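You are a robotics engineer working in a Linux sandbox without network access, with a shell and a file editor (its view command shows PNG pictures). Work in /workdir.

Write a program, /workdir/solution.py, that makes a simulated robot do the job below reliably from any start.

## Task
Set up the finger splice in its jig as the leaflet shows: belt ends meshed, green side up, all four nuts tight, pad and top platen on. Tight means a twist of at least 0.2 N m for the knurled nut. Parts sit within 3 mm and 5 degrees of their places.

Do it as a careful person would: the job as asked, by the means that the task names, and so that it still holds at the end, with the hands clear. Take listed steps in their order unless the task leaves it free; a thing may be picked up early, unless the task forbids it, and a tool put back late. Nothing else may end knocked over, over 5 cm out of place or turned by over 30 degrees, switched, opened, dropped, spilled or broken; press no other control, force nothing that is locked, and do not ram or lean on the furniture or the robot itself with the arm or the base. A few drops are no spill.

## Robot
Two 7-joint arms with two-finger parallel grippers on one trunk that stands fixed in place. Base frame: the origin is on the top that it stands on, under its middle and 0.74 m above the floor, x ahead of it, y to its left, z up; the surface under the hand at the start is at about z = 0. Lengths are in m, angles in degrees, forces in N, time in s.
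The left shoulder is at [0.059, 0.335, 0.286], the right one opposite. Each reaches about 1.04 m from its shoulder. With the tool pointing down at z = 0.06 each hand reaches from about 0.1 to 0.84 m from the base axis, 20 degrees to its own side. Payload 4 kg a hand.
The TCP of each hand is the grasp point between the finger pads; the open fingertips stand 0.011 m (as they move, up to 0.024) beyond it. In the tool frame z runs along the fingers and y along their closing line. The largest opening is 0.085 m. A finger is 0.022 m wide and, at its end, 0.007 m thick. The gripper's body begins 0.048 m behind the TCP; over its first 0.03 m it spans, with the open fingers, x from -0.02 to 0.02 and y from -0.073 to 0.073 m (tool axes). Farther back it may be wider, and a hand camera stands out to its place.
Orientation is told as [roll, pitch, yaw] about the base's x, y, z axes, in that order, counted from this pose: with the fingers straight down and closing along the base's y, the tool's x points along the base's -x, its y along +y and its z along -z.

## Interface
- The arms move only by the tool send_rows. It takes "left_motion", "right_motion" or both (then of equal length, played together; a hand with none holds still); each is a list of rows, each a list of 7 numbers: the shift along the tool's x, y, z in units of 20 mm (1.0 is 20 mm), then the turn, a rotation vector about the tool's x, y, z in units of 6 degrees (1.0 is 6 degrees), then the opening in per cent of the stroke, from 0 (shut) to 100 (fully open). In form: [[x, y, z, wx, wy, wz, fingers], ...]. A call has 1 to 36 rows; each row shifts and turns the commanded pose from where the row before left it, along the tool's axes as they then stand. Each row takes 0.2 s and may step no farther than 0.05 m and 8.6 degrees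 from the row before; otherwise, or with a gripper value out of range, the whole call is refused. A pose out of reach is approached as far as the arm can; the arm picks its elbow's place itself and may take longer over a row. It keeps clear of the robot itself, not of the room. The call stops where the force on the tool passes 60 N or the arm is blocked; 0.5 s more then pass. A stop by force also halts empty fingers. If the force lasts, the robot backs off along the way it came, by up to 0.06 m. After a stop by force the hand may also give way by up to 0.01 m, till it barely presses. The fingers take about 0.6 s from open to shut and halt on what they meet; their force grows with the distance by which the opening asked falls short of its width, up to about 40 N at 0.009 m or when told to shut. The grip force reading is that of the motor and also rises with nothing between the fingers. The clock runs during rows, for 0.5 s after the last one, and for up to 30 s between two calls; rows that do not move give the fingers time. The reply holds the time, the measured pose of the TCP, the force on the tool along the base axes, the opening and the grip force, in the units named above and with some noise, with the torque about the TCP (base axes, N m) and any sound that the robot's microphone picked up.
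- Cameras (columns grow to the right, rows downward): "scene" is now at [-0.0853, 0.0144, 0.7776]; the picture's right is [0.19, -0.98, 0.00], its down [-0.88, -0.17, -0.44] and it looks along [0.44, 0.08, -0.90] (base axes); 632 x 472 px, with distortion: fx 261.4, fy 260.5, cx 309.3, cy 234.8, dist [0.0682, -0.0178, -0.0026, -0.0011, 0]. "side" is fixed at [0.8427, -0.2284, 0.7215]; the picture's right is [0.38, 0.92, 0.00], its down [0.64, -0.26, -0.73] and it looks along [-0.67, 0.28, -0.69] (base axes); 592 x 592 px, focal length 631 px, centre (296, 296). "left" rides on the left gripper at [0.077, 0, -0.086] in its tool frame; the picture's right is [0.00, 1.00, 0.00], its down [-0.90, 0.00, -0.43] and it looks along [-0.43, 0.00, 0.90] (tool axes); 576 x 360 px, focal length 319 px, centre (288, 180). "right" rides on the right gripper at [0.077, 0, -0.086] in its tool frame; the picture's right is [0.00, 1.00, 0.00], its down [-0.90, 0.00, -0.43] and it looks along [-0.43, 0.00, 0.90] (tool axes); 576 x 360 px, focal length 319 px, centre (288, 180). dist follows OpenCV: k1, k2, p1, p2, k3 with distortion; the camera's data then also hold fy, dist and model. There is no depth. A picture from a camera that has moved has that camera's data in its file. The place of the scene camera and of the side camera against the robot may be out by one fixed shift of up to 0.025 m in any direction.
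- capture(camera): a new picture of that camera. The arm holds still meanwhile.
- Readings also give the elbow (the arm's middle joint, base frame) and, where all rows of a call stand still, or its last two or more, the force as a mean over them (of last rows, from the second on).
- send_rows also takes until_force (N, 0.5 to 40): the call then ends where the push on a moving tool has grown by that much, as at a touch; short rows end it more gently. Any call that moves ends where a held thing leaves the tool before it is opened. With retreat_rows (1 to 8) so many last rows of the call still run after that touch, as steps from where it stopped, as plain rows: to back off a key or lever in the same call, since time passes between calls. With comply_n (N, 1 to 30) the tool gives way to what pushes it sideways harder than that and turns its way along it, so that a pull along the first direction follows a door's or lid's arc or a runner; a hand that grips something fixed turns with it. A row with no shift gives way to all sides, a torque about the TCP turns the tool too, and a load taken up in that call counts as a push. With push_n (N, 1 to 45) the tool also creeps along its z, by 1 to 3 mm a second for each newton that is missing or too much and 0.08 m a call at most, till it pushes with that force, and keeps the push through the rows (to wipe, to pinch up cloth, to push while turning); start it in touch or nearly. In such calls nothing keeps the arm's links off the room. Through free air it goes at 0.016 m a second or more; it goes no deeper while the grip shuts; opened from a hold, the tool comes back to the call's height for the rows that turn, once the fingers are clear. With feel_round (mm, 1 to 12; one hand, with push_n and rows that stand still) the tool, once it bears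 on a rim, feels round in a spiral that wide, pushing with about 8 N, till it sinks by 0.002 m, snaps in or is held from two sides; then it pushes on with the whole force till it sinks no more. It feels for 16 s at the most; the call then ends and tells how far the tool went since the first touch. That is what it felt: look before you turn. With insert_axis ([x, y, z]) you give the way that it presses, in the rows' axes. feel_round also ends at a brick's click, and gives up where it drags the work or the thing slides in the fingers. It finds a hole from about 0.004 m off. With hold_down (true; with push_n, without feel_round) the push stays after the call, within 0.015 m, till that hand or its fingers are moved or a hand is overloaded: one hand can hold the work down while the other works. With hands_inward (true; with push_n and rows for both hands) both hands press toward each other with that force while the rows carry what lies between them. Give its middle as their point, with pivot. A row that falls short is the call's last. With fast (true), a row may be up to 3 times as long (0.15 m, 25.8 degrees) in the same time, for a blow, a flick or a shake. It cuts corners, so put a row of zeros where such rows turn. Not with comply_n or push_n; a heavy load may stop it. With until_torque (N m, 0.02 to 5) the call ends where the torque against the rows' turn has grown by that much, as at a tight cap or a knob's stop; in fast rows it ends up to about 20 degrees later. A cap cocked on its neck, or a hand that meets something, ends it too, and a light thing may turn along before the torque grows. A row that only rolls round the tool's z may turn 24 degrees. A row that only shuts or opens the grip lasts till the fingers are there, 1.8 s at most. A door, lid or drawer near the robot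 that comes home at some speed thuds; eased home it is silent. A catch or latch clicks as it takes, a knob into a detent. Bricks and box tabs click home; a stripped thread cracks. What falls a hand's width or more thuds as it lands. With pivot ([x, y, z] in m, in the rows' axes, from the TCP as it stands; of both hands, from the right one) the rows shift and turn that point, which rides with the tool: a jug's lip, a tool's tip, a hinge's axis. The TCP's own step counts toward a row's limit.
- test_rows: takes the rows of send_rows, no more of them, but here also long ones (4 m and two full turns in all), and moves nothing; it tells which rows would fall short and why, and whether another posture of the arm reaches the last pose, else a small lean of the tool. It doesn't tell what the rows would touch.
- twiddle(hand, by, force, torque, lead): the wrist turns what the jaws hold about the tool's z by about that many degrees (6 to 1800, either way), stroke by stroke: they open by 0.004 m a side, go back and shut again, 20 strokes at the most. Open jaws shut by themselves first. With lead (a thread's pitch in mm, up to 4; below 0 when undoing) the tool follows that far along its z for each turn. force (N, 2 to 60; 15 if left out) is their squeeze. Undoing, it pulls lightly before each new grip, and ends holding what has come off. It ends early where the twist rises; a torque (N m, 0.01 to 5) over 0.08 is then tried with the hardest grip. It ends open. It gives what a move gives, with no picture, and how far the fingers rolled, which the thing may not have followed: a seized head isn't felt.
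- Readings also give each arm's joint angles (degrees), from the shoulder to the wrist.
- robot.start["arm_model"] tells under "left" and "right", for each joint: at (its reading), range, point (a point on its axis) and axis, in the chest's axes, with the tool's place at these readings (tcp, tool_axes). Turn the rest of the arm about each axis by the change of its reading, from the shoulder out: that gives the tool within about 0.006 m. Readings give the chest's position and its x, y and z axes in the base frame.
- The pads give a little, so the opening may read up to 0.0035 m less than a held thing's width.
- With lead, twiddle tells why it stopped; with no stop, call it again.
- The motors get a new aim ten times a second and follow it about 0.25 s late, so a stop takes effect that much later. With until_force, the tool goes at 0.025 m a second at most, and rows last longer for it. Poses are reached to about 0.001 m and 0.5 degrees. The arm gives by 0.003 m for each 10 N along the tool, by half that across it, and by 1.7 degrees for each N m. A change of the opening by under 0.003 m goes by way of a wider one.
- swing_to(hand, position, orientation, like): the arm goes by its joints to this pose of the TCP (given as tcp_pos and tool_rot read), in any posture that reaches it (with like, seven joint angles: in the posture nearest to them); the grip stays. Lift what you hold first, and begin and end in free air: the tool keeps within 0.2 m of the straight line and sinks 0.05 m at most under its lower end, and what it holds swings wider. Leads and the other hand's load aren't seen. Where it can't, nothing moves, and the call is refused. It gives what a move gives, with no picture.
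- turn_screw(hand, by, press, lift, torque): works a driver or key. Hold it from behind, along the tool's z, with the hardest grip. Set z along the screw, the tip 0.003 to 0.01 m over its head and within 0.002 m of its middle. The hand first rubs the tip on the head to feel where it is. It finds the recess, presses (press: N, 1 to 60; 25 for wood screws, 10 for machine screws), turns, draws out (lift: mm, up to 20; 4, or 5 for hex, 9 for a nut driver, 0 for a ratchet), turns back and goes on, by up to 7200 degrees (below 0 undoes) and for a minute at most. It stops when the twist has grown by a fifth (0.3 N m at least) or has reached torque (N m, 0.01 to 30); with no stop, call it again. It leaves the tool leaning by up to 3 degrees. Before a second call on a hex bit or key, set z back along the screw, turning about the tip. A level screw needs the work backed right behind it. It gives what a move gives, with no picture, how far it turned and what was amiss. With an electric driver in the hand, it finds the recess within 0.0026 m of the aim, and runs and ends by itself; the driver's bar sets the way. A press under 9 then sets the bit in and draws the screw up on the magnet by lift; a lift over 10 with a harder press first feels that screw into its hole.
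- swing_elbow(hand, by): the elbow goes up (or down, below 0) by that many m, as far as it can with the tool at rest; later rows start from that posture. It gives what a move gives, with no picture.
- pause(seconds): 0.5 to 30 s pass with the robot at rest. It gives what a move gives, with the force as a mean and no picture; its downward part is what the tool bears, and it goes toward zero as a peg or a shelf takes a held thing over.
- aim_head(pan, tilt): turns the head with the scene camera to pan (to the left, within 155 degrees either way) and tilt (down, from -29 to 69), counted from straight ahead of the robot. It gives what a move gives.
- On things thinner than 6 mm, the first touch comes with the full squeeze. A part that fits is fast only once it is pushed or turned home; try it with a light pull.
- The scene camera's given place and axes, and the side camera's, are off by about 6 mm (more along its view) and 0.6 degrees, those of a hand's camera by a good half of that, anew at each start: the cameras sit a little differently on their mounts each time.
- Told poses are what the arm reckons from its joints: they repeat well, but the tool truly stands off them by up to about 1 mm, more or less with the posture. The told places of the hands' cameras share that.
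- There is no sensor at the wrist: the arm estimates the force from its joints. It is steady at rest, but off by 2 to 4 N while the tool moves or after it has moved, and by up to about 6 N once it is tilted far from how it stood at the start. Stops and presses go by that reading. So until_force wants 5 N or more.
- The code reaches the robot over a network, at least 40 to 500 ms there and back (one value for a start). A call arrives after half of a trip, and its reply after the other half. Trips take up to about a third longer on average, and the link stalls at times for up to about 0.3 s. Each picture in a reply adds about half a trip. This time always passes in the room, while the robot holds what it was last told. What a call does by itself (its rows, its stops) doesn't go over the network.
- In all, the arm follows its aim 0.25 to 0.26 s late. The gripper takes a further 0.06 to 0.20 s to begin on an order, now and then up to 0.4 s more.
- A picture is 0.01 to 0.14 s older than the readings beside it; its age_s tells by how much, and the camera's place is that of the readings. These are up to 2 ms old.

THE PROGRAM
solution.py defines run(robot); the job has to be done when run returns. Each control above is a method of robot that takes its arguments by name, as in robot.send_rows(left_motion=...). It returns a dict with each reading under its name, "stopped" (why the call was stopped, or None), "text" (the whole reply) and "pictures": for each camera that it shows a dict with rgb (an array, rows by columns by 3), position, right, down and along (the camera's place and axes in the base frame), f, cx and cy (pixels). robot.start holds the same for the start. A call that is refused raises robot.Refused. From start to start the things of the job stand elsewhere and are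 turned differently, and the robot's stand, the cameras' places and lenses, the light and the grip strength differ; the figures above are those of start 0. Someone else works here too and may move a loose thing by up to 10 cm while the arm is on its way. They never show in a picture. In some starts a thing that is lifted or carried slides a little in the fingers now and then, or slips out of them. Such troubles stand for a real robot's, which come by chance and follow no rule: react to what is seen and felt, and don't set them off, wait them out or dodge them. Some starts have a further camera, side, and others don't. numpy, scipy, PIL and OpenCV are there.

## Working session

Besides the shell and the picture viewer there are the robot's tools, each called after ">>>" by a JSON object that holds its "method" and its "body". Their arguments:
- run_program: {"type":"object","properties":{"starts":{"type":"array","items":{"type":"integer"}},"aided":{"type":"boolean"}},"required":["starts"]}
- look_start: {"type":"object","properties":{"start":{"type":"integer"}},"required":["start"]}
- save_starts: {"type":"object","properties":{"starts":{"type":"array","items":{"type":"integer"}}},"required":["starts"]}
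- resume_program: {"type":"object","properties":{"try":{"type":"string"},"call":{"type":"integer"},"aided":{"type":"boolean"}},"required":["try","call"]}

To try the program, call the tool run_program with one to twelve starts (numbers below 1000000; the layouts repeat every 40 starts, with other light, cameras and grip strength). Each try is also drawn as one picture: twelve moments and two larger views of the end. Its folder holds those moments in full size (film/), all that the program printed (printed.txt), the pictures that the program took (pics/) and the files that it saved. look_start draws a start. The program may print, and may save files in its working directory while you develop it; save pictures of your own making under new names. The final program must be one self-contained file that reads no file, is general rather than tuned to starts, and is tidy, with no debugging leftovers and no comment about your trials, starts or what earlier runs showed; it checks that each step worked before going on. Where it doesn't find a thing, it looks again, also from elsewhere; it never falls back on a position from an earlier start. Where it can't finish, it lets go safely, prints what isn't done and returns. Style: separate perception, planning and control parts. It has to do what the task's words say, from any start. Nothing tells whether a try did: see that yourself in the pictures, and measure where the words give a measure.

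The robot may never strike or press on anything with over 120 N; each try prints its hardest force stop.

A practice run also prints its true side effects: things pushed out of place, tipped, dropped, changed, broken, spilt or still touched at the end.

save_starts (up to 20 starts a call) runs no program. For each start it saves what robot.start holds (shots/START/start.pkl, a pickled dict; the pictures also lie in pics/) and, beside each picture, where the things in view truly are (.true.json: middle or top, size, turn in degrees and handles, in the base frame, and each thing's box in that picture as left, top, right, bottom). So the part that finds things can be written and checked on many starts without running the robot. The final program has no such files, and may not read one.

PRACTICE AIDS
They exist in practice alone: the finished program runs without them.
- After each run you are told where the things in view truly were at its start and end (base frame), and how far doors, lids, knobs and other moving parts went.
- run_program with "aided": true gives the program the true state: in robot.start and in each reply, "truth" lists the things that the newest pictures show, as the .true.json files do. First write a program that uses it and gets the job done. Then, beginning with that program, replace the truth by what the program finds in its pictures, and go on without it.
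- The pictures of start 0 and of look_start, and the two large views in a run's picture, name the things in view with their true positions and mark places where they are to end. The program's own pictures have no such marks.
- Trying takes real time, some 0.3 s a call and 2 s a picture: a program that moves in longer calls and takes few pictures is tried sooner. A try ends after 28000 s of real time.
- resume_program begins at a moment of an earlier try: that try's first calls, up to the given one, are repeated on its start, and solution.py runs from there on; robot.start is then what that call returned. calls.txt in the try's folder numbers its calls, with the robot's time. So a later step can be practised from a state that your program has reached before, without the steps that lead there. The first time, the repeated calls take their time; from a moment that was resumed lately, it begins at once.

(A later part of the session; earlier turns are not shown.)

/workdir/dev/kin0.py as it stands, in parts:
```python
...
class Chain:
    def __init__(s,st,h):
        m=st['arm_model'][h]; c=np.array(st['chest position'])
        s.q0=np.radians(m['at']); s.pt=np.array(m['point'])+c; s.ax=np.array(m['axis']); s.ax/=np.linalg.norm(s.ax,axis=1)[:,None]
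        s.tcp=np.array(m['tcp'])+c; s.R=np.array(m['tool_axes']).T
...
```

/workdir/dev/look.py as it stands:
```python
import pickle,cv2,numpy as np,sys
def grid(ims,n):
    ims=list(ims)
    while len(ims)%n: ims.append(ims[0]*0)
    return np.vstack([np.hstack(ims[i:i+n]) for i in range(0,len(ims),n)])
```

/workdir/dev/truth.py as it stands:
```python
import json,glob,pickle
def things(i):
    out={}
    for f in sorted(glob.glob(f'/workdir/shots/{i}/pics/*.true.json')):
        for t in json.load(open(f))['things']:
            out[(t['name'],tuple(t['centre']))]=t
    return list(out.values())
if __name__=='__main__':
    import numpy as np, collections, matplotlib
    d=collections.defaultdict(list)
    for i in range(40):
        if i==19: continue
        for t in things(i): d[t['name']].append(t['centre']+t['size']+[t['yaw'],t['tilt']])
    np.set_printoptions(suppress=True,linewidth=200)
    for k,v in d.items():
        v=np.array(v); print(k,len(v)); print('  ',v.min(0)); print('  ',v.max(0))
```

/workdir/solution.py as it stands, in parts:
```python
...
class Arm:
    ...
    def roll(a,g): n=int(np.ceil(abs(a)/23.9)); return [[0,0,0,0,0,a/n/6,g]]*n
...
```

View /workdir/dev/a.png

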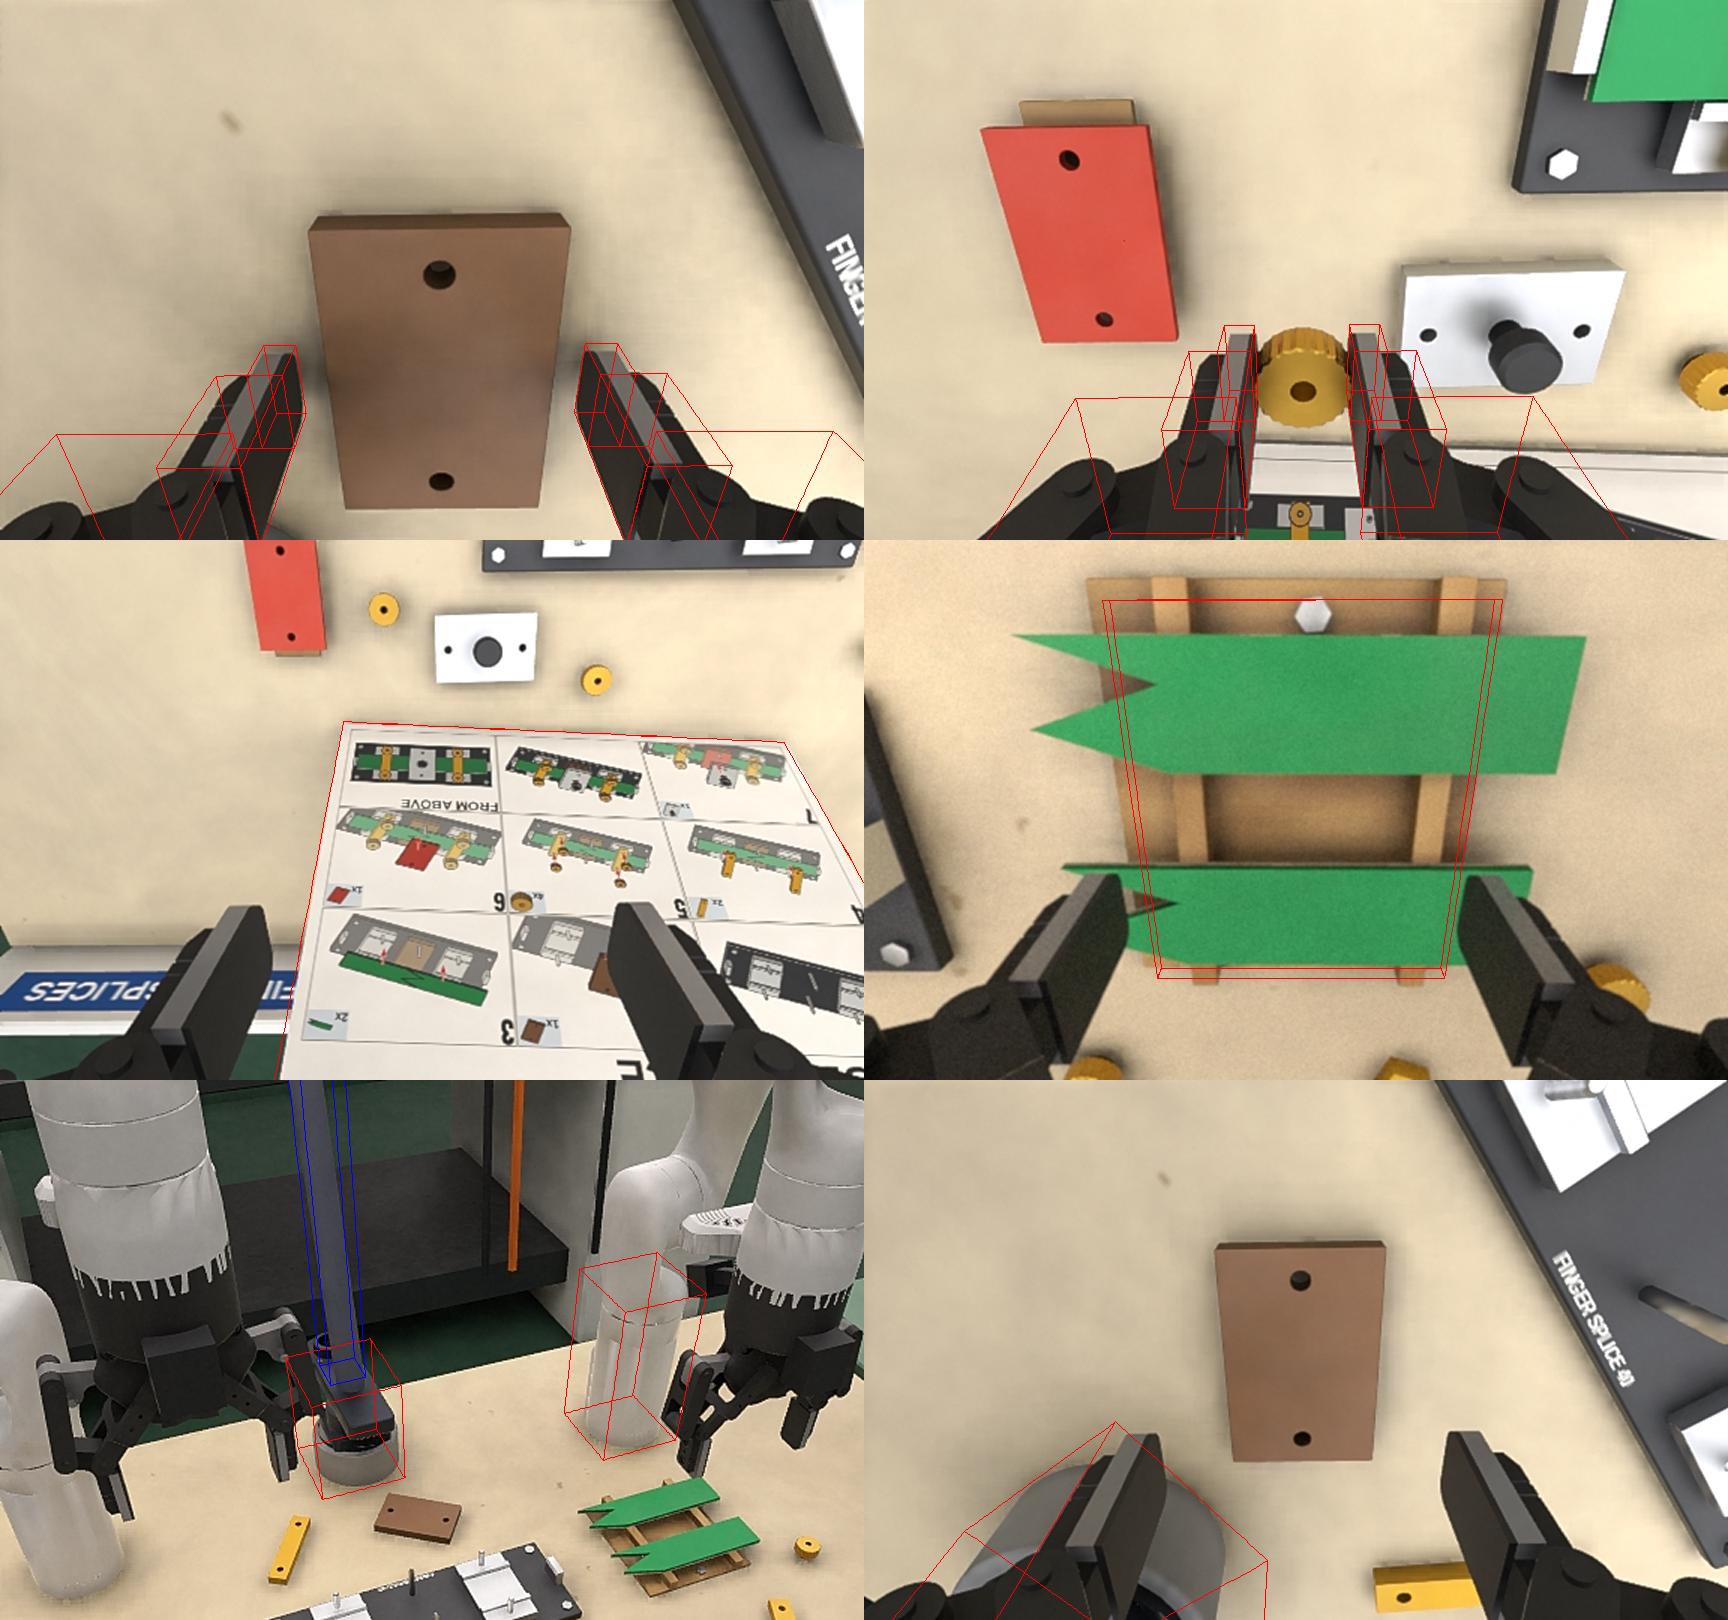

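```bash
mkdir -p /workdir/dev/src; cd /workdir/dev/src; cat > 1_geometry.py <<'E'
"""Sets up a finger splice in its jig, in the leaflet's order: lower platen, two meshed belt ends,
two clamp bars, four nuts, pad, top platen.

Parts of this file: geometry, models, perception, planning, control, the job.
Lengths are in m, angles in radians. A pose is a 4 x 4 matrix, in the base frame unless said otherwise.
"""
import itertools
import re
from dataclasses import dataclass, replace
from functools import cached_property, lru_cache

import cv2
import numpy as np
from scipy.ndimage import gaussian_filter1d, map_coordinates
from scipy.optimize import least_squares
from scipy.spatial.transform import Rotation

# ======================================================================================================
# Geometry
# ======================================================================================================

MM = 1e-3
DEG = np.pi / 180
UP = np.array([0.0, 0.0, 1.0])
POINTING_DOWN = np.diag([-1.0, 1.0, -1.0])
norm = np.linalg.norm


def turn(vector):
    """Rotation matrix of a rotation vector."""
    return cv2.Rodrigues(np.array(vector, float))[0]


def turn_vector(matrix):
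    return Rotation.from_matrix(matrix).as_rotvec()


def pose(position=(0, 0, 0), axes=None):
    result = np.eye(4)
    result[:3, 3] = position
    if axes is not None:
        result[:3, :3] = axes
    return result


def level_pose(x, y, z, yaw):
    return pose((x, y, z), turn(UP * yaw))


def small_pose(values):
    """Pose from a shift and a rotation vector."""
    return pose(values[:3], turn(values[3:]))


def inverse(frame):
    return pose(-frame[:3, :3].T @ frame[:3, 3], frame[:3, :3].T)


def apply(frame, points):
    return np.asarray(points) @ frame[:3, :3].T + frame[:3, 3]


def shifted(frame, shift):
    return pose(frame[:3, 3] + shift, frame[:3, :3])


def yaw_of(frame):
    return np.arctan2(frame[1, 0], frame[0, 0])


def slope_of(frame):
    """Angle between a frame's z axis and the vertical line."""
    return np.arccos(min(1.0, abs(frame[2, 2])))


def gap(a, b):
    """Distance and angle between two poses."""
    return norm(a[:3, 3] - b[:3, 3]), norm(turn_vector(a[:3, :3].T @ b[:3, :3]))


def wrapped(angle):
    return (angle + np.pi) % (2 * np.pi) - np.pi


def ramp(value, zero, one):
    return np.clip((value - zero) / (one - zero), 0, 1)


def line(start, end, step=45 * MM, angle=8 * DEG):
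    """Poses on the straight way from start (left out) to end."""
    shift = end[:3, 3] - start[:3, 3]
    spin = turn_vector(end[:3, :3] @ start[:3, :3].T)
    count = max(1, int(np.ceil(max(norm(shift) / step, norm(spin) / angle))))
    return [pose(start[:3, 3] + shift * k, turn(spin * k) @ start[:3, :3])
            for k in np.arange(1, count + 1) / count]


class Boxes:
    """A set of oriented boxes."""

    def __init__(self, centre=(), axes=(), half=()):
        self.centre = np.reshape(centre, (-1, 3))
        self.axes = np.reshape(axes, (-1, 3, 3))
        self.half = np.reshape(half, (-1, 3))

    @classmethod
    def spanning(cls, *spans):
        """Upright boxes, each given in mm as (x from, x to, y from, y to, z from, z to)."""
        spans = np.reshape(spans, (-1, 3, 2)) * MM
        return cls(spans.mean(2), [np.eye(3)] * len(spans), abs(spans[..., 1] - spans[..., 0]) / 2)

    @classmethod
    def rod(cls, start, end, radius):
        along = (end - start) / norm(end - start)
        across = np.cross(along, np.eye(3)[np.argmin(abs(along))])
        across /= norm(across)
        axes = np.column_stack([across, np.cross(along, across), along])
        return cls((start + end) / 2, axes, (radius, radius, norm(end - start) / 2 + radius / 2))

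    def __add__(self, other):
        return Boxes(np.vstack([self.centre, other.centre]), np.vstack([self.axes, other.axes]),
                     np.vstack([self.half, other.half]))

    def at(self, *frames):
        """A copy of the set in each of these frames."""
        frames = np.array(frames)
        centre = np.einsum('fij,bj->fbi', frames[:, :3, :3], self.centre) + frames[:, None, :3, 3]
        axes = frames[:, None, :3, :3] @ self.axes
        return Boxes(centre, axes, np.tile(self.half, (len(frames), 1)))

    def grown(self, margin):
        return Boxes(self.centre, self.axes, self.half + margin)

    def lowest(self):
        return (self.centre[:, 2] - (abs(self.axes[:, 2]) * self.half).sum(1)).min()

    def hide(self, eye, points):
        """For each point, whether a box lies between it and the eye."""
        hidden = np.zeros(len(points), bool)
        for centre, axes, half in zip(self.centre, self.axes, self.half):
            start, way = (eye - centre) @ axes, (points - eye) @ axes + 1e-12
            near, far = (-half * np.sign(way) - start) / way, (half * np.sign(way) - start) / way
            hidden |= np.maximum(near.max(1), 0) < np.minimum(far.min(1), 1)
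        return hidden

    def touch(self, other):
        """Whether any box overlaps one of the other set (separating axes)."""
        reach = [(abs(boxes.axes) * boxes.half[:, None]).sum(2) for boxes in (self, other)]
        near = abs(self.centre[:, None] - other.centre) < reach[0][:, None] + reach[1]
        i, j = np.nonzero(near.all(2))
        if not len(i):
            return False
        a, b = self.axes[i].transpose(0, 2, 1), other.axes[j].transpose(0, 2, 1)
        tests = np.concatenate([a, b, np.cross(a[:, :, None], b[:, None]).reshape(-1, 9, 3)], 1)
        size = sum((abs(tests @ boxes.axes[k]) * boxes.half[k][:, None]).sum(2)
                   for boxes, k in ((self, i), (other, j)))
        apart = abs(np.einsum('ptx,px->pt', tests, self.centre[i] - other.centre[j]))
        return bool((apart <= size + 1e-9).all(1).any())


E
cat > 2_models.py <<'E'
# ======================================================================================================
# Models of the parts, the jig and the gripper
# ======================================================================================================

def rectangle(length, width):
    return np.array([(-1, -1), (1, -1), (1, 1), (-1, 1)]) * (length, width) * MM / 2


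def circle(radius, count):
    angles = np.arange(count) * 2 * np.pi / count
    return radius * np.column_stack([np.cos(angles), np.sin(angles)])


@dataclass(frozen=True, eq=False)
class Kind:
    """A kind of part. Its frame lies under its middle, x along its length; the jaws close along y."""
    name: str
    colour: str
    outline: np.ndarray             # counter-clockwise
    height: float
    width: float
    solid: Boxes
    holes: tuple = ()               # their places along x
    bore: float = 7.2 * MM
    waist: float = 0.0              # height at which the outline begins
    sides_alike: bool = True        # whether the sides have the colour of the top
    symmetry: int = 2               # turns about z that look alike; 0 for a round part
    stand: float = 0.0              # height of the stand that it is kept on
    tip_height: float = 2 * MM      # of the fingertips over its foot when it is held
    grip_places: tuple = (0.0,)     # along x, the best first
    squeeze: float = 1.0            # share of the full grip


PLATE_GRIPS = (0.0, 12 * MM, -12 * MM, 24 * MM, -24 * MM)
KNOB = Boxes.spanning((-12, 12, -12, 12, 12, 38))
LOWER_PLATEN = Kind('lower platen', 'brown', rectangle(86, 56), 10 * MM, 56 * MM,
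                    Boxes.spanning((-43, 43, -28, 28, 0, 10)), (-32 * MM, 32 * MM), grip_places=PLATE_GRIPS)
BELT = Kind('belt end', 'green',
            np.array([(-79.5, -20), (79.5, -20), (39.8, -6.67), (79.5, 6.67), (39.8, 20), (-79.5, 20)]) * MM,
            5 * MM, 40 * MM, Boxes.spanning((-79.5, 79.5, -20, 20, 0, 5)), sides_alike=False, symmetry=1,
            stand=14 * MM, tip_height=0.4 * MM, grip_places=(22 * MM, 28 * MM, -62 * MM))
BAR = Kind('clamp bar', 'yellow', rectangle(96, 20), 10 * MM, 20 * MM,
           Boxes.spanning((-48, 48, -10, 10, 0, 10)), (-35 * MM, 35 * MM),
           grip_places=(0.0, 10 * MM, -10 * MM, 20 * MM, -20 * MM, 34 * MM, -34 * MM))
NUT = Kind('nut', 'yellow', circle(12.6 * MM, 24), 16 * MM, 25.3 * MM,
           Boxes.spanning((-12, 12, -12, 12, 0, 16)), (0.0,), bore=6.4 * MM, waist=6 * MM, symmetry=0,
           tip_height=5 * MM)
PAD = Kind('pad', 'red', rectangle(86, 56), 5 * MM, 56 * MM, Boxes.spanning((-43, 43, -28, 28, 0, 5)),
           (-32 * MM, 32 * MM), stand=12 * MM, tip_height=0.4 * MM, grip_places=PLATE_GRIPS, squeeze=0.5)
TOP_PLATEN = Kind('top platen', 'metal', rectangle(86, 56), 12 * MM, 56 * MM,
                  Boxes.spanning((-43, 43, -28, 28, 0, 12)) + KNOB, (-32 * MM, 32 * MM), sides_alike=False,
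                  grip_places=PLATE_GRIPS)
KINDS = (LOWER_PLATEN, BELT, BAR, NUT, PAD, TOP_PLATEN)

# The jig's frame lies under its middle, x along the belt.
SIGNS = (1, -1)
JIG_BASE = Boxes.spanning((-150, 150, -55, 55, 0, 10))
JIG_BEDS = Boxes.spanning(*[(52 * s, 104 * s, -45, 45, 10, 20) for s in SIGNS])
JIG_FITTINGS = Boxes.spanning(
    *[(52 * s, 104 * s, 20.6 * t, 27 * t, 20, 24) for s in SIGNS for t in SIGNS],       # channel walls
    *[(75 * s, 81 * s, 32 * t, 38 * t, 20, 41) for s in SIGNS for t in SIGNS],          # studs
    *[(-3, 3, 29 * t, 35 * t, 10, 49) for t in SIGNS],                                  # pins
    *[(142.3 * s, 150 * s, -12, 12, 10, 27) for s in SIGNS])                            # end stops
JIG = JIG_BASE + JIG_BEDS + JIG_FITTINGS
PIN_TOP, STUD_TOP, STOP_TOP, BAR_TOP = 49 * MM, 41 * MM, 27 * MM, 35 * MM
THREAD_START = 39.5 * MM            # a nut's foot when it rests on a stud's chamfer
PITCH = 1 * MM

# The leaflet's frame lies under the middle of its lower edge; the sheet leans back along x.
SHEET = pose((0, 0, 3 * MM), turn((0, -62 * DEG, 0)))
LEAFLET = Boxes.spanning((0, 297, -210, 210, -40, 0)).at(SHEET) + Boxes.spanning((60, 195, -200, 200, 0, 110))
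RACK = Boxes.spanning((-62, 62, -72, 72, 0, 6), (-47, -37, -72, 72, 6, 14), (29, 39, -72, 72, 6, 14))
PAD_STAND = Boxes.spanning((-50, 50, -18, 18, 0, 12))
TRUNK = Boxes.spanning((-48, 48, -48, 48, 0, 60), (-70, 55, -32, 32, 60, 135), (-110, 15, -22, 22, 135, 850))

FULL_OPENING = 85 * MM
CAMERA_PLACE = np.array([77, 0, -86]) * MM


def finger_reach(opening):
    """How far the fingertips stand beyond the TCP; they swing on a link."""
    return np.sqrt(0.0571 ** 2 - (opening / 2 - 0.0049) ** 2) - 0.0323


def fingers(opening):
    """The fingers and their links in the tool frame."""
    y, z = opening / 2 / MM, finger_reach(opening) / MM
    pieces = ((11, 8, 12, 0), (11, 15, 38, 12), (16, 30, 75, 38))
    return Boxes.spanning(*[(-x, x, y * s, (y + thick) * s, z - back, z - front)
                            for x, thick, back, front in pieces for s in SIGNS])


def gripper(opening):
    body = Boxes.spanning((-20, 20, -73, 73, -78, -48), (-42, 42, -45, 45, -150, -70),
                          (40, 102, -47, 47, -128, -76))
    return fingers(opening) + body


@dataclass(eq=False)
class Part:
    """A loose part, as far as it is known."""
    kind: Kind
    pose: np.ndarray
    blur: float = 0.0               # how far off the pose may be

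    @property
    def solid(self):
        return self.kind.solid.at(self.pose)


@dataclass(eq=False)
class Seat:
    """A part's place in the jig."""
    kind: Kind
    pose: np.ndarray                # in the jig's frame
    entry: float                    # height at which the part's foot first meets the jig
    filled: bool = False


def jig_seats():
    """All seats, in the leaflet's order."""
    across = 90 * DEG
    return [Seat(LOWER_PLATEN, level_pose(0, 0, 10 * MM, across), PIN_TOP),
            *[Seat(BELT, level_pose(60.5 * MM * s, 0, 20 * MM, np.pi * (s > 0)), STOP_TOP) for s in SIGNS],
            *[Seat(BAR, level_pose(78 * MM * s, 0, 25 * MM, across), STUD_TOP) for s in SIGNS],
            *[Seat(NUT, level_pose(78 * MM * s, 35 * MM * t, BAR_TOP, 0), STUD_TOP)
              for s in SIGNS for t in SIGNS],
            Seat(PAD, level_pose(0, 0, 25 * MM, across), PIN_TOP),
            Seat(TOP_PLATEN, level_pose(0, 0, 30 * MM, across), PIN_TOP)]


def like_poses(kind, frame, round_steps=12):
    """The poses in which a part looks the same."""
    count = kind.symmetry or round_steps
    return [frame @ level_pose(0, 0, 0, 2 * np.pi * k / count) for k in range(count)]


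def nearest_like(kind, frame, wanted):
    """The look-alike of frame that is turned most like wanted."""
    angle = yaw_of(inverse(frame) @ wanted)
    if kind.symmetry:
        step = 2 * np.pi / kind.symmetry
        angle = round(angle / step) * step
    return frame @ level_pose(0, 0, 0, angle)


E
cat > 3_perception.py <<'E'
# ======================================================================================================
# Perception
# ======================================================================================================

def log_colours(rgb):
    """Per pixel: log of red over green, of blue over green, and of green."""
    logs = np.log(cv2.GaussianBlur(rgb.astype(np.float32), (0, 0), 0.7) + 2)
    return np.dstack([logs[..., 0] - logs[..., 1], logs[..., 2] - logs[..., 1], logs[..., 1]])


def bench_tint(rgb):
    """The bench top's colour in a picture that shows mostly bench: the camera's white balance."""
    colours = log_colours(rgb).reshape(-1, 3)
    red, blue, light = colours.T
    beige = colours[(abs(red - 0.09) < 0.13) & (abs(blue + 0.2) < 0.11) & (light > np.median(light) - 0.3)]
    return np.median(beige[:, :2], 0) if len(beige) > 500 else np.array([0.09, -0.17])


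# How well a pixel fits each colour, from its log colours less those of the bench.
COLOURS = {
    'bench': lambda r, b, l: ramp(abs(r), .12, .08) * ramp(abs(b), .10, .06) * ramp(l, -1, -.8),
    'green': lambda r, b, l: ramp(r, -.45, -.7) * ramp(l, -1.8, -1.4),
    'red': lambda r, b, l: ramp(r, .45, .62) * ramp(b, -.5, -.3),
    'yellow': lambda r, b, l: ramp(b + 1.2 * np.maximum(r, 0), -.2, -.36) * ramp(r, -.25, -.1),
    'brown': lambda r, b, l: (ramp(r, .09, .15) * ramp(r, .55, .42) * ramp(abs(r + b - .07), .17, .11)
                              * ramp(l, -.2, -.35)),
    'wood': lambda r, b, l: ramp(r, .08, .14) * ramp(r, .6, .5) * ramp(abs(r + b + .17), .22, .14),
    'metal': lambda r, b, l: ramp(b, .08, .13) * ramp(l, -.7, -.45) * ramp(r, -.3, -.2),
    'paper': lambda r, b, l: ramp(b, .03, .07) * ramp(l, -.5, -.3) * ramp(r, -.25, -.15),
    'dark': lambda r, b, l: ramp(l, -.55, -.8) * ramp(b, 0, .08) * ramp(r, -.35, -.25),
}


class View:
    """A picture with its camera. mount corrects the told place; cover is what is known to be in the way."""

    def __init__(self, picture, tint=None, mount=None, cover=None):
        self.picture = picture
        self.rgb = np.asarray(picture['rgb'])
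        self.tint = bench_tint(self.rgb) if tint is None else tint
        axes = np.column_stack([picture['right'], picture['down'], picture['along']])
        self.told = pose(picture['position'], Rotation.from_matrix(axes).as_matrix())
        self.camera = self.told if mount is None else self.told @ mount
        self.eye = self.camera[:3, 3]
        self.cover = cover or Boxes()
        self.maps = {}

    @cached_property
    def colours(self):
        colours = log_colours(self.rgb) - np.append(self.tint, 0).astype(np.float32)
        bench = (abs(colours[..., :2]) < 0.04).all(2) & (colours[..., 2] > 4)
        colours[..., 2] -= np.percentile(colours[..., 2][bench], 60) if bench.sum() > 200 else 5.3
        return colours

    def colour(self, name):
        if name not in self.maps:
            self.maps[name] = COLOURS[name](*self.colours.transpose(2, 0, 1)).astype(np.float32)
        return self.maps[name]

    def project(self, points):
        """Array coordinates (column, row) of points; far outside for those that are not ahead."""
        p = self.picture
        local = (points - self.eye) @ self.camera[:3, :3]
        x, y = np.moveaxis(local[..., :2] / np.maximum(local[..., 2:], 1e-3), -1, 0)
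        r2 = x * x + y * y
        ahead = (local[..., 2] > 0.01) & (r2 < 3.5)
        if p.get('dist') is not None:
            k1, k2, p1, p2, k3 = p['dist']
            radial = 1 + r2 * (k1 + r2 * (k2 + r2 * k3))
            x, y = (x * radial + 2 * p1 * x * y + p2 * (r2 + 2 * x * x),
                    y * radial + p1 * (r2 + 2 * y * y) + 2 * p2 * x * y)
        pixels = np.stack([x * p['f'] + p['cx'], y * p.get('fy', p['f']) + p['cy']], -1) - 0.5
        return np.where(ahead[..., None], pixels, -1e4)

    def inside(self, pixels, border=2):
        return ((pixels > border) & (pixels < np.array(self.rgb.shape[1::-1]) - 1 - border)).all(-1)

    def shows(self, points, cover=None):
        """For each point, whether it is in the picture with nothing known before it."""
        hiding = self.cover + cover if cover else self.cover
        return self.inside(self.project(points)) & ~hiding.hide(self.eye, points)

    def sample(self, name, points):
        pixels = np.rint(self.project(points)).astype(int)
        inside = self.inside(pixels, 0)
        return self.colour(name)[pixels[..., 1] * inside, pixels[..., 0] * inside] * inside

    def pixel_size(self, point):
        return norm(point - self.eye) / self.picture['f']


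class TopView:
    """A view laid out as a map of the level plane at height z."""

    def __init__(self, view, centre, half, z, step, cover=None):
        self.view, self.step = view, step
        ticks = np.arange(-half, half, step)
        x, y = np.meshgrid(centre[0] + ticks, centre[1] + ticks)
        self.points = np.dstack([x, y, np.full_like(x, z)])
        self.pixels = view.project(self.points).astype(np.float32)
        sparse = self.points[::2, ::2]
        seen = view.shows(sparse.reshape(-1, 3), cover).reshape(sparse.shape[:2])
        self.seen = np.kron(seen, np.ones((2, 2)))[:len(x), :len(x)].astype(np.float32)

    def colour(self, name):
        return cv2.remap(self.view.colour(name), self.pixels, None, cv2.INTER_LINEAR) * self.seen

    def stencil(self, outline, yaw, radius, grow=0.0):
        """An outline, turned and grown, as a filter kernel."""
        half = int(radius / self.step) + 1
        corners = outline @ turn(UP * yaw)[:2, :2].T / self.step
        fine = np.zeros((3 * (2 * half + 1),) * 2, np.uint8)
        corners = np.rint((corners + half) * 3 + 1).astype(np.int32)
        cv2.fillPoly(fine, [corners], 255)
        if grow:
            cv2.polylines(fine, [corners], True, 255, max(1, round(6 * grow / self.step)))
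        return cv2.resize(fine, (2 * half + 1,) * 2, interpolation=cv2.INTER_AREA).astype(np.float32) / 255

    def mean_under(self, layer, kernel, window=np.s_[:, :]):
        """The layer's mean under the kernel at each place; what is not seen counts as nothing in part."""
        total, seen = (cv2.filter2D(image[window], -1, kernel, borderType=cv2.BORDER_CONSTANT)
                       for image in (layer, self.seen))
        return total / np.maximum(seen, 0.75 * kernel.sum())


def best_place(top, score_at, yaws, window=np.s_[:, :]):
    """Score, point and yaw of the best match, where score_at(yaw) is a map over the window."""
    best = (-1.0, None, 0.0)
    for yaw in yaws:
        scores = score_at(yaw)
        index = np.unravel_index(scores.argmax(), scores.shape)
        if scores[index] > best[0]:
            best = (float(scores[index]), top.points[window][index], yaw)
    return best


def find_jig(view, centre, half):
    """Rough pose of the empty jig: a dark plate with two bright beds, bench all round. None if not seen."""
    def search(centre, half, step, yaws):
        top = TopView(view, centre, half + 0.18, 15 * MM, step)
        layers = [top.colour(name) for name in ('dark', 'metal', 'bench')]

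        def score_at(yaw):
            plate = top.stencil(rectangle(300, 110), yaw, 0.18)
            beds = sum(top.stencil(rectangle(52, 90) + (78 * MM * s, 0), yaw, 0.18) for s in SIGNS)
            around = top.stencil(rectangle(300, 110), yaw, 0.18, 15 * MM) - plate
            return np.prod([top.mean_under(*pair) for pair in zip(layers, (plate - beds, beds, around))], 0)
        return best_place(top, score_at, yaws)

    score, point, yaw = search(centre, half, 5 * MM, np.arange(0, 180, 5) * DEG)
    score, point, yaw = search(point, 10 * MM, 1.5 * MM, yaw + np.arange(-4, 5) * DEG)
    return level_pose(*point[:2], 0, yaw) if score > 0.25 else None


def find_leaflet(view, jig):
    """Pose of the leaflet, which faces one long side of the jig. None if not seen."""
    def border(margin):
        k = np.linspace(0, 1, 12)
        low, high, side = margin, 0.297 - margin, 0.21 - margin
        up, across = low + (high - low) * k, side * (2 * k - 1)
        edges = ((up, 0 * k + side), (up, 0 * k - side), (0 * k + low, across), (0 * k + high, across))
        return apply(SHEET, np.vstack([np.column_stack([x, y, 0 * k]) for x, y in edges]))

    def best(frames, margin):
        frames = np.array(frames)
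        inner, outer = (view.sample('paper', border(m) @ frames[:, :3, :3].transpose(0, 2, 1)
                                    + frames[:, None, :3, 3]).mean(1) for m in (margin, -margin))
        return (inner - outer).max(), frames[(inner - outer).argmax()]

    places = itertools.product(np.arange(.08, .42, .015), np.arange(-.3, .31, .02), np.arange(-35, 36, 5) * DEG)
    places = [level_pose(x, y, 0, yaw) for x, y, yaw in places]
    score, found = max((best(jig @ level_pose(0, 0, 0, s * np.pi / 2) @ places, 14 * MM) for s in SIGNS),
                       key=lambda result: result[0])
    steps = np.arange(-5, 6)
    nudges = [level_pose(4 * MM * x, 4 * MM * y, 0, yaw * DEG) for x, y, yaw in itertools.product(*[steps] * 3)]
    score, found = best(found @ nudges, 6 * MM)
    return found if score > 0.3 else None


def has_knob(view, frame):
    knob = apply(frame, np.column_stack([circle(6 * MM, 8), np.full(8, 33 * MM)]))
    return view.sample('dark', knob).mean() > 0.5


def find_parts(view, centre, half, cover, kinds=KINDS, floor=None):
    """Rough poses of the loose parts that lie around centre, matched by colour and outline.

    Parts are taken to lie on the bench or on their stands, with bench around them, unless floor gives
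    another height to look at.
    """
    step = np.clip(view.pixel_size(np.append(centre[:2], 0)) * 1.5, 1.5 * MM, 2.5 * MM)
    top = TopView(view, centre, half, (floor or 0) + 10 * MM, step, cover)
    bench = np.minimum(top.colour('bench') + top.colour('wood'), 1)
    layers = {colour: top.colour(colour) for colour in {kind.colour for kind in kinds}}
    found = []
    for kind in kinds:
        layer = layers[kind.colour]
        area = cv2.contourArea((kind.outline / step).astype(np.float32))
        radius = norm(kind.outline, axis=1).max() + 12 * MM
        pad = int(radius / step) + 2
        blobs = cv2.connectedComponentsWithStats((layer > 0.5).astype(np.uint8))[2][1:]
        for left, upper, width, height, size in blobs:
            if not 0.35 * area < size < 3 * area + (60 * MM / step) ** 2:
                continue
            window = np.s_[max(0, upper - pad):upper + height + pad, max(0, left - pad):left + width + pad]

            def score_at(yaw):
                body = top.stencil(kind.outline, yaw, radius)
                ring = (top.stencil(kind.outline, yaw, radius, 10 * MM)
                        - top.stencil(kind.outline, yaw, radius, 3 * MM))
                score = top.mean_under(layer, body, window) - top.mean_under(layer, ring, window)
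                return score if floor else score * ramp(top.mean_under(bench, ring, window), 0.1, 0.35)

            while (layer[window] > 0.5).sum() > 0.35 * area:
                yaws = np.arange(0, 360 / kind.symmetry, 6) * DEG if kind.symmetry else [0.0]
                score, point, yaw = best_place(top, score_at, yaws, window)
                if score < 0.55:
                    break
                if kind.symmetry:
                    score, point, yaw = best_place(top, score_at, yaw + np.arange(-4, 5, 2) * DEG, window)
                foot = floor or kind.stand
                middle = foot + (kind.waist + kind.height) / 2
                x, y, _ = view.eye + (point - view.eye) * (view.eye[2] - middle) / (view.eye[2] - point[2])
                frame = level_pose(x, y, foot, yaw)
                local = apply(inverse(level_pose(*point, yaw)), top.points[window])[..., :2]
                layer[window][(abs(local) < abs(kind.outline).max(0) + 4 * MM).all(-1)] = 0
                if kind is not TOP_PLATEN or has_knob(view, frame):
                    found.append(Part(kind, frame, 4 * view.pixel_size(point)))
    return found


def bare_bench(view, points, cover):
    """For each point, whether the view shows bare bench there."""
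    return view.shows(points, cover) & (view.sample('bench', points) > 0.5)


def edge_points(outline, z_of, spacing):
    """Rows of point and outward direction along a closed outline; z_of(middle, outward) is an edge's height."""
    rows = []
    for start, end in zip(outline, np.roll(outline, -1, 0)):
        length = norm(end - start)
        outward = np.array([end[1] - start[1], start[0] - end[0]]) / length
        z = z_of((start + end) / 2, outward)
        margin = min(2.5 * MM / length, 0.5)
        if z is not None:
            rows += [(*(start + (end - start) * k), z, *outward, 0)
                     for k in np.linspace(margin, 1 - margin, max(1, int(length / spacing)))]
    return np.reshape(rows, (-1, 6))


def part_edges(kind):
    """The edges of a part that an eye (in its frame) sees well, by the colour on their inner side."""
    def edges(eye):
        def outline_height(middle, outward):
            return kind.waist if kind.sides_alike and (eye[:2] - middle) @ outward > 0 else kind.height
        rims = [edge_points(circle(kind.bore / 2, 20)[::-1] + (x, 0), lambda *_: kind.height, 1)
                for x in kind.holes]
        rows = np.vstack([edge_points(kind.outline, outline_height, 3 * MM), *rims])
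        if kind is TOP_PLATEN:
            rows = rows[~KNOB.grown(2 * MM).hide(eye, rows[:, :3])]
        return {kind.colour: rows}
    return edges


def jig_edges(eye):
    """The far top edges of the jig's base, and the top edges of its beds."""
    base = edge_points(rectangle(300.2, 109.9), lambda middle, outward:
                       9.25 * MM if (eye[:2] - middle) @ outward < 0 else None, 4 * MM)
    beds = np.vstack([edge_points(rectangle(51.8, 89.9) + (78.1 * MM * s, 0), lambda *_: 20 * MM, 2.5 * MM)
                      for s in SIGNS])
    base = base[~(JIG_BEDS + JIG_FITTINGS).grown(1.5 * MM).hide(eye, base[:, :3])]
    beds = beds[~JIG_FITTINGS.grown(1 * MM).hide(eye, beds[:, :3])]
    return {'dark': base, 'metal': beds}


def measure_edges(view, frame, rows, colour, reach):
    """Looks along each edge point's normal in the picture. Gives the pixel found, the normal, the contrast."""
    points, outward = apply(frame, rows[:, :3]), rows[:, 3:] @ frame[:3, :3].T
    pixels = view.project(points)
    along = view.project(points + 1e-4 * np.cross(frame[:3, 2], outward)) - pixels
    along /= norm(along, axis=1)[:, None] + 1e-12
    normal = along[:, ::-1] * (1, -1)
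    normal *= np.sign(((view.project(points + 1e-4 * outward) - pixels) * normal).sum(1))[:, None]
    offsets = np.arange(-reach - 3, reach + 3.01, 0.5)
    places = (pixels[:, None] + offsets[:, None] * normal[:, None]
              + np.array([-1, 0, 1])[:, None, None, None] * along[:, None])

    def profile(image):
        return map_coordinates(image, (places[..., 1], places[..., 0]), float, 1, 'nearest').mean(0)

    slope = 2 * norm([gaussian_filter1d(profile(view.rgb[..., c]), 1.5, 1, 1) for c in range(3)], axis=0)
    own = profile(view.colour(colour))
    inner, outer = np.roll(own, 5, 1), np.roll(own, -5, 1)
    strength = slope * (0.1 + inner) * (1.4 - outer) * np.exp(-0.5 * (offsets / (1.5 * reach)) ** 2)
    peak = (slope >= np.roll(slope, 1, 1)) & (slope > np.roll(slope, -1, 1)) & (abs(offsets) <= reach)
    index, k = np.arange(len(rows)), (strength * peak).argmax(1).clip(1, len(offsets) - 2)
    before, at, after = (slope[index, k + d] for d in (-1, 0, 1))
    offset = offsets[k] + 0.25 * (before - after) / np.minimum(before - 2 * at + after, -1e-6)
    contrast = at * peak[index, k] * (inner[index, k] > 0.2)
    return pixels + offset[:, None] * normal, normal, contrast


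@dataclass
class Fit:
    pose: np.ndarray
    share: float                    # of the edge points in view that lie on an edge of the picture
    count: int

    @property
    def good(self):
        return self.share > 0.6 and self.count >= 15


def fit_edges(view, edges, expected, spread, cover=None, start=None, reach=8):
    """Moves a model until its edges lie on those of the picture.

    spread holds how far it may be from the expected pose: along and about the axes of that pose.
    """
    spread = np.array(spread)
    values = np.zeros(6)
    if start is not None:
        offset = inverse(expected) @ start
        values = np.append(offset[:3, 3], turn_vector(offset[:3, :3]))
    for radius in (reach, 0.6 * reach, 3, 2):
        frame = expected @ small_pose(values)
        groups = {colour: rows[view.shows(apply(frame, rows[:, :3]), cover)]
                  for colour, rows in edges(apply(inverse(frame), view.eye)).items()}
        points = np.vstack(list(groups.values()))[:, :3]
        if len(points) < 10:
            return Fit(frame, 0.0, 0)
        found, normal, contrast = (np.concatenate(column) for column in zip(
            *[measure_edges(view, frame, rows, colour, radius) for colour, rows in groups.items() if len(rows)]))

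        def misses(values):
            return ((view.project(apply(expected @ small_pose(values), points)) - found) * normal).sum(1)

        for scale in np.linspace(0.5 * radius, 0.2 * radius, 4):
            miss = misses(values)
            slopes = np.column_stack([(misses(values + 1e-5 * axis) - miss) / 1e-5 for axis in np.eye(6)])
            weights = ramp(contrast, 4, 12) / (1 + (miss / scale) ** 2) ** 2 / 0.7 ** 2
            matrix = slopes.T * weights @ slopes + np.diag(spread ** -2.0)
            values -= np.linalg.solve(matrix, slopes.T * weights @ miss + values / spread ** 2)
    on_edge = (abs(misses(values)) < 1.2) & (contrast > 5)
    return Fit(expected @ small_pose(values), on_edge.mean(), int(on_edge.sum()))


def spread_of(x, y, z, roll, pitch, yaw):
    """A spread given in mm and degrees."""
    return np.array([x * MM, y * MM, z * MM, roll * DEG, pitch * DEG, yaw * DEG])


def best_fit(view, kind, expected, spread, starts, cover=None, reach=8):
    """The best of the fits from several starts (offsets from the expected pose); a clear one ends it."""
    best = None
    if not kind.symmetry:
        spread = spread * (1, 1, 1, 1, 1, 1e-3)
    for start in starts:
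        fit = fit_edges(view, part_edges(kind), expected, spread, cover, expected @ start, reach)
        if best is None or fit.share * fit.count > best.share * best.count:
            best = fit
        if best.good and best.share > 0.9:
            break
    return best


def fit_jig(view, expected, cover=None, reach=8):
    return fit_edges(view, jig_edges, expected, spread_of(4, 4, 3, 0.4, 0.4, 1.5), cover, reach=reach)


def fit_lying(view, part, cover=None):
    """Exact pose of a part at rest: level on the bench or on its stand if that fits, else as it leans."""
    kind, here = part.kind, [pose()]
    middle = apply(part.pose, UP * kind.height / 2)
    fits = []
    for foot in {0.0, kind.stand, part.pose[2, 3]}:
        x, y, _ = view.eye + (middle - view.eye) * (view.eye[2] - foot - kind.height / 2) / (view.eye[2] - middle[2])
        fits.append(best_fit(view, kind, level_pose(x, y, foot, yaw_of(part.pose)),
                             spread_of(10, 10, 0.1, 0.1, 0.1, 10), here, cover))
    level = max(fits, key=lambda fit: fit.share)
    if level.share > 0.85 or kind is NUT:
        return level
    leans = [pose()] + [small_pose(spread_of(0, 0, 4, *angles, 0))
                        for angles in ((12, 0), (-12, 0), (0, 10), (0, -10))]
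    leaning = best_fit(view, kind, level.pose, spread_of(10, 10, 15, 20, 20, 10), leans, cover, 10)
    return leaning if leaning.share > level.share + 0.12 else level


def fit_held(view, kind, expected):
    """Exact pose of a part between the jaws, where it can slide along them and swivel about their line."""
    if kind is NUT:
        spread = spread_of(4, 1.5, 0.3, 0.3, 1, 1)
    else:
        spread = spread_of(4, 1.5, 1, 0.4, 2, 1)
    fit = best_fit(view, kind, expected, spread, [pose()])
    if fit.good and fit.share > 0.8:
        return fit
    slides = [small_pose(spread_of(x, 0, z, 0, pitch, 0))
              for x, z, pitch in itertools.product((0, 6, -6), (0, -4), (0, 10, -10))]
    slid = best_fit(view, kind, expected, spread_of(10, 1.5, 6, 1, 20, 1), slides, reach=12)
    return slid if slid.share > fit.share + 0.1 else fit


def calibrate(views, jig_poses):
    """A hand camera's true place on its mount, and the jig's pose, from views of it with the hand turned."""
    marks = np.column_stack([rectangle(160, 90), np.full(4, 20 * MM)])
    seen = [apply(inverse(view.camera) @ jig, marks) for view, jig in zip(views, jig_poses)]
    first = level_pose(*jig_poses[0][:2, 3], 0, yaw_of(jig_poses[0]))

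    def unpack(values):
        return small_pose(values[:6]), first @ level_pose(values[6], values[7], 0, values[8])

    def misses(values):
        mount, jig = unpack(values)
        errors = [apply(view.told @ mount, points) - apply(jig, marks) for view, points in zip(views, seen)]
        return np.append(np.ravel(errors) / (0.5 * MM), values[:6] / spread_of(3, 3, 3, 0.4, 0.4, 0.4))

    return unpack(least_squares(misses, np.zeros(9), x_scale=1e-3).x)


E
cd /workdir; cat > dev/lib.py <<'E'
import sys,glob,pickle,json,time
sys.path.insert(0,'/workdir/dev')
for _f in sorted(glob.glob('/workdir/dev/src/[1-6]*.py')): exec(compile(open(_f).read(),_f,'exec'))
from truth import things
from look import grid
np.set_printoptions(precision=2,suppress=True,linewidth=200)
NAMES={'lower platen':LOWER_PLATEN,'fingered belt end':BELT,'clamp bar':BAR,'knurled nut':NUT,'silicone pad':PAD,'top platen':TOP_PLATEN}
def true_part(t):
    k=NAMES[t['name']]; return Part(k,level_pose(*t['centre'][:2],t['foot_top_z'][0],(t['yaw']+(0 if k is BELT else 90))*DEG))
def true_leaflet(t): return level_pose(*t['centre'][:2],0,(t['yaw']+90)*DEG)@pose((-.0965,0,0))
IDS=[i for i in range(40) if i!=19]
def draw(im,view,edges,T,k=1.5,col=(0,0,255),cover=None):
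    for rows in edges(apply(inverse(T),view.eye)).values():
        X=apply(T,rows[:,:3]); X=X[view.shows(X,cover)]
        for q in view.project(X): cv2.circle(im,tuple(int(v*16) for v in (q+.5)*k-.5),12,col,-1,cv2.LINE_AA,4)
def big(view,k=1.5): return cv2.resize(view.rgb[:,:,::-1],None,fx=k,fy=k,interpolation=cv2.INTER_CUBIC)
E
cat > dev/t_scene.py <<'E'
from lib import *
J={}
for i in IDS:
    s=pickle.load(open(f'/workdir/shots/{i}/start.pkl','rb')); v=View(s['pictures']['scene']); t0=time.time()
    jig=find_jig(v,(.45,0),.55); t1=time.time()
    if jig is None: print(i,'no jig'); continue
    lf=find_leaflet(v,jig); t2=time.time(); T=things(i)
    tl=true_leaflet([t for t in T if t['name']=='leaflet'][0])
    F=find_parts(v,jig[:2,3],.65,JIG.at(jig)+(LEAFLET.at(lf) if lf is not None else Boxes())); t3=time.time()
    TP=[true_part(t) for t in T if t['name'] in NAMES]; err=[];miss=[];used=set();ye=[]
    for p in TP:
        c=[f for f in F if f.kind is p.kind and norm(f.pose[:2,3]-p.pose[:2,3])<.03]
        if c: used.add(id(c[0])); err.append(c[0].pose[:2,3]-p.pose[:2,3]); ye.append(gap(nearest_like(p.kind,c[0].pose,p.pose),p.pose)[1]/DEG)
        else: miss.append((p.kind.name,p.pose[:2,3]))
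    m=np.mean(err,0); jig=shifted(jig,-np.append(m,0)); J[i]=jig
    print(i,'jig',(jig[:2,3]*1000).round(),round(yaw_of(jig)/DEG),'leaf',None if lf is None else (round(gap(lf,tl)[0]*1000),round(gap(lf,tl)[1]/DEG)),'shift',(m*1000).round(),'max',round(abs(err-m).max()*1000),round(max(ye)),'MISS',miss,'FALSE',[(f.kind.name,f.pose[:2,3]) for f in F if id(f) not in used],np.diff([t0,t1,t2,t3]) if i==0 else '')
pickle.dump(J,open('/workdir/dev/jigs.pkl','wb'))
E
cd dev; python3 t_scene.py | sed 's/array//g'
```

```text
0 jig [266. -21.] 90 leaf (0, 0) shift [-0.  3.] max 6 3 MISS [] FALSE [] [1.93 0.76 4.47]
1 jig [318. -71.] 90 leaf (19, 1) shift [-12. -12.] max 5 1 MISS [] FALSE [] 
2 jig [316.  31.] 90 leaf (10, 0) shift [1. 8.] max 4 2 MISS [('clamp bar', ([0.17, 0.42]))] FALSE [('nut', ([0.17, 0.4 ]))] 
3 jig [216.  81.] 89 leaf (3, 1) shift [-4.  9.] max 14 2 MISS [] FALSE [] 
4 jig [317.  81.] 90 leaf (17, 0) shift [13.  3.] max 2 2 MISS [('nut', ([0.42, 0.27])), ('nut', ([0.43, 0.47]))] FALSE [] 
5 jig [267. -21.] 89 leaf (19, 1) shift [-6. 23.] max 6 2 MISS [('top platen', ([ 0.21, -0.44])), ('nut', ([ 0.22, -0.27]))] FALSE [] 
6 jig [317. -20.] 90 leaf (23, 1) shift [19.  7.] max 5 2 MISS [] FALSE [] 
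7 jig [317.  32.] 90 leaf (8, 1) shift [-5. -6.] max 2 2 MISS [('nut', ([0.46, 0.07])), ('nut', ([0.42, 0.02]))] FALSE [] 
8 jig [318. 131.] 89 leaf (21, 2) shift [-16. -16.] max 8 2 MISS [('lower platen', ([ 0.36, -0.34])), ('clamp bar', ([0.16, 0.57])), ('nut', ([0.44, 0.49])), ('nut', ([0.46, 0.23])), ('nut', ([ 0.41, -0.11]))] FALSE [('lower platen', ([ 0.34, -0.36]))] 
9 jig [ 316. -270.] 90 leaf (11, 2) shift [-16.  -3.] max 2 2 MISS [('nut', ([0.44, 0.04])), ('nut', ([ 0.37, -0.69])), ('nut', ([ 0.17, -0.38]))] FALSE [] 
10 jig [318. 131.] 90 leaf (11, 1) shift [  1. -11.] max 5 2 MISS [('nut', ([0.36, 0.62])), ('nut', ([0.5 , 0.45])), ('nut', ([ 0.29, -0.18])), ('nut', ([ 0.42, -0.27]))] FALSE [] 
11 jig [ 317. -121.] 90 leaf (29, 1) shift [22.  1.] max 5 3 MISS [('nut', ([ 0.22, -0.5 ])), ('nut', ([ 0.2 , -0.33]))] FALSE [] 
12 jig [318.  30.] 90 leaf (18, 0) shift [ 8. 16.] max 7 3 MISS [('nut', ([0.46, 0.28]))] FALSE [] 
13 jig [316. -20.] 91 leaf (4, 2) shift [-3.  6.] max 10 2 MISS [] FALSE [] 
14 jig [267. 183.] 90 leaf (16, 1) shift [  5. -15.] max 9 2 MISS [('belt end', ([0.22, 0.47]))] FALSE [] 
15 jig [316.  28.] 89 leaf (6, 0) shift [-8.  9.] max 16 2 MISS [] FALSE [] 
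16 jig [317. 130.] 89 leaf (19, 0) shift [-4. 22.] max 7 2 MISS [] FALSE [] 
17 jig [219. -20.] 90 leaf (6, 1) shift [ 1. -3.] max 5 2 MISS [('clamp bar', ([0.13, 0.41]))] FALSE [] 
18 jig [319.  29.] 90 leaf (24, 0) shift [-2. 23.] max 4 2 MISS [] FALSE [] 
20 jig [218. -70.] 90 leaf (0, 1) shift [-9. -1.] max 5 3 MISS [] FALSE [] 
21 jig [318.  31.] 90 leaf (23, 1) shift [  9. -15.] max 6 1 MISS [('nut', ([0.42, 0.16])), ('nut', ([0.56, 0.25]))] FALSE [] 
22 jig [316.  31.] 90 leaf (24, 1) shift [ -2. -20.] max 3 2 MISS [] FALSE [] 
23 jig [218. -71.] 90 leaf (25, 1) shift [  4. -19.] max 2 2 MISS [('nut', ([ 0.22, -0.49]))] FALSE [] 
24 jig [317. -71.] 90 leaf (10, 0) shift [ 7. -0.] max 7 2 MISS [('clamp bar', ([ 0.22, -0.52]))] FALSE [('nut', ([ 0.25, -0.5 ]))] 
25 jig [ 318. -121.] 90 leaf (21, 0) shift [-2. 20.] max 9 2 MISS [] FALSE [] 
26 jig [317.  80.] 90 leaf (16, 0) shift [-13.  -5.] max 5 2 MISS [] FALSE [] 
27 jig [315.  29.] 90 leaf (18, 0) shift [ 9. 13.] max 4 2 MISS [] FALSE [] 
28 jig [317. 132.] 90 leaf (29, 3) shift [25.  2.] max 4 7 MISS [('top platen', ([ 0.39, -0.36]))] FALSE [('top platen', ([ 0.42, -0.36]))] 
29 jig [316.  29.] 89 leaf (17, 1) shift [15. -3.] max 11 3 MISS [] FALSE [] 
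30 jig [318. -70.] 90 leaf (12, 0) shift [ -3. -13.] max 6 2 MISS [('top platen', ([ 0.19, -0.44]))] FALSE [] 
31 jig [267. -19.] 90 leaf (13, 1) shift [-13.   3.] max 4 2 MISS [('nut', ([ 0.06, -0.47]))] FALSE [] 
32 jig [317. -70.] 90 leaf (14, 1) shift [-15.  12.] max 3 2 MISS [] FALSE [] 
33 jig [579.  33.] 1 leaf (12, 0) shift [-14.  11.] max 5 3 MISS [('belt end', ([0.87, 0.08])), ('belt end', ([0.87, 0.01])), ('clamp bar', ([ 0.64, -0.11])), ('nut', ([ 0.75, -0.11]))] FALSE [('belt end', ([0.84, 0.1 ])), ('nut', ([ 0.62, -0.08]))] 
34 jig [ 318. -122.] 90 leaf (12, 0) shift [-11. -11.] max 4 2 MISS [('top platen', ([ 0.22, -0.47]))] FALSE [] 
35 jig [318.  31.] 91 leaf (24, 1) shift [-24.   9.] max 5 2 MISS [] FALSE [] 
36 jig [318. 129.] 90 leaf (26, 1) shift [23.  8.] max 7 3 MISS [('clamp bar', ([0.2 , 0.56])), ('nut', ([0.2 , 0.43]))] FALSE [] 
37 jig [582.  31.] 0 leaf (30, 0) shift [-20.  15.] max 4 2 MISS [('belt end', ([0.87, 0.08])), ('belt end', ([0.87, 0.01])), ('nut', ([1.01, 0.12]))] FALSE [('belt end', ([0.84, 0.03])), ('belt end', ([0.84, 0.1 ]))] 
38 jig [316.  29.] 90 leaf (15, 0) shift [13. -4.] max 4 2 MISS [('nut', ([0.2 , 0.42]))] FALSE [] 
39 jig [317.  24.] 90 leaf (30, 1) shift [ -0. -22.] max 7 2 MISS [('clamp bar', ([0.19, 0.41])), ('clamp bar', ([ 0.42, -0.17])), ('pad', ([ 0.39, -0.28])), ('top platen', ([ 0.25, -0.43])), ('nut', ([ 0.23, -0.26]))] FALSE [('clamp bar', ([ 0.43, -0.21])), ('nut', ([ 0.23, -0.29])), ('nut', ([0.19, 0.39])), ('nut', ([0.22, 0.38])), ('pad', ([ 0.39, -0.32]))] 
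```

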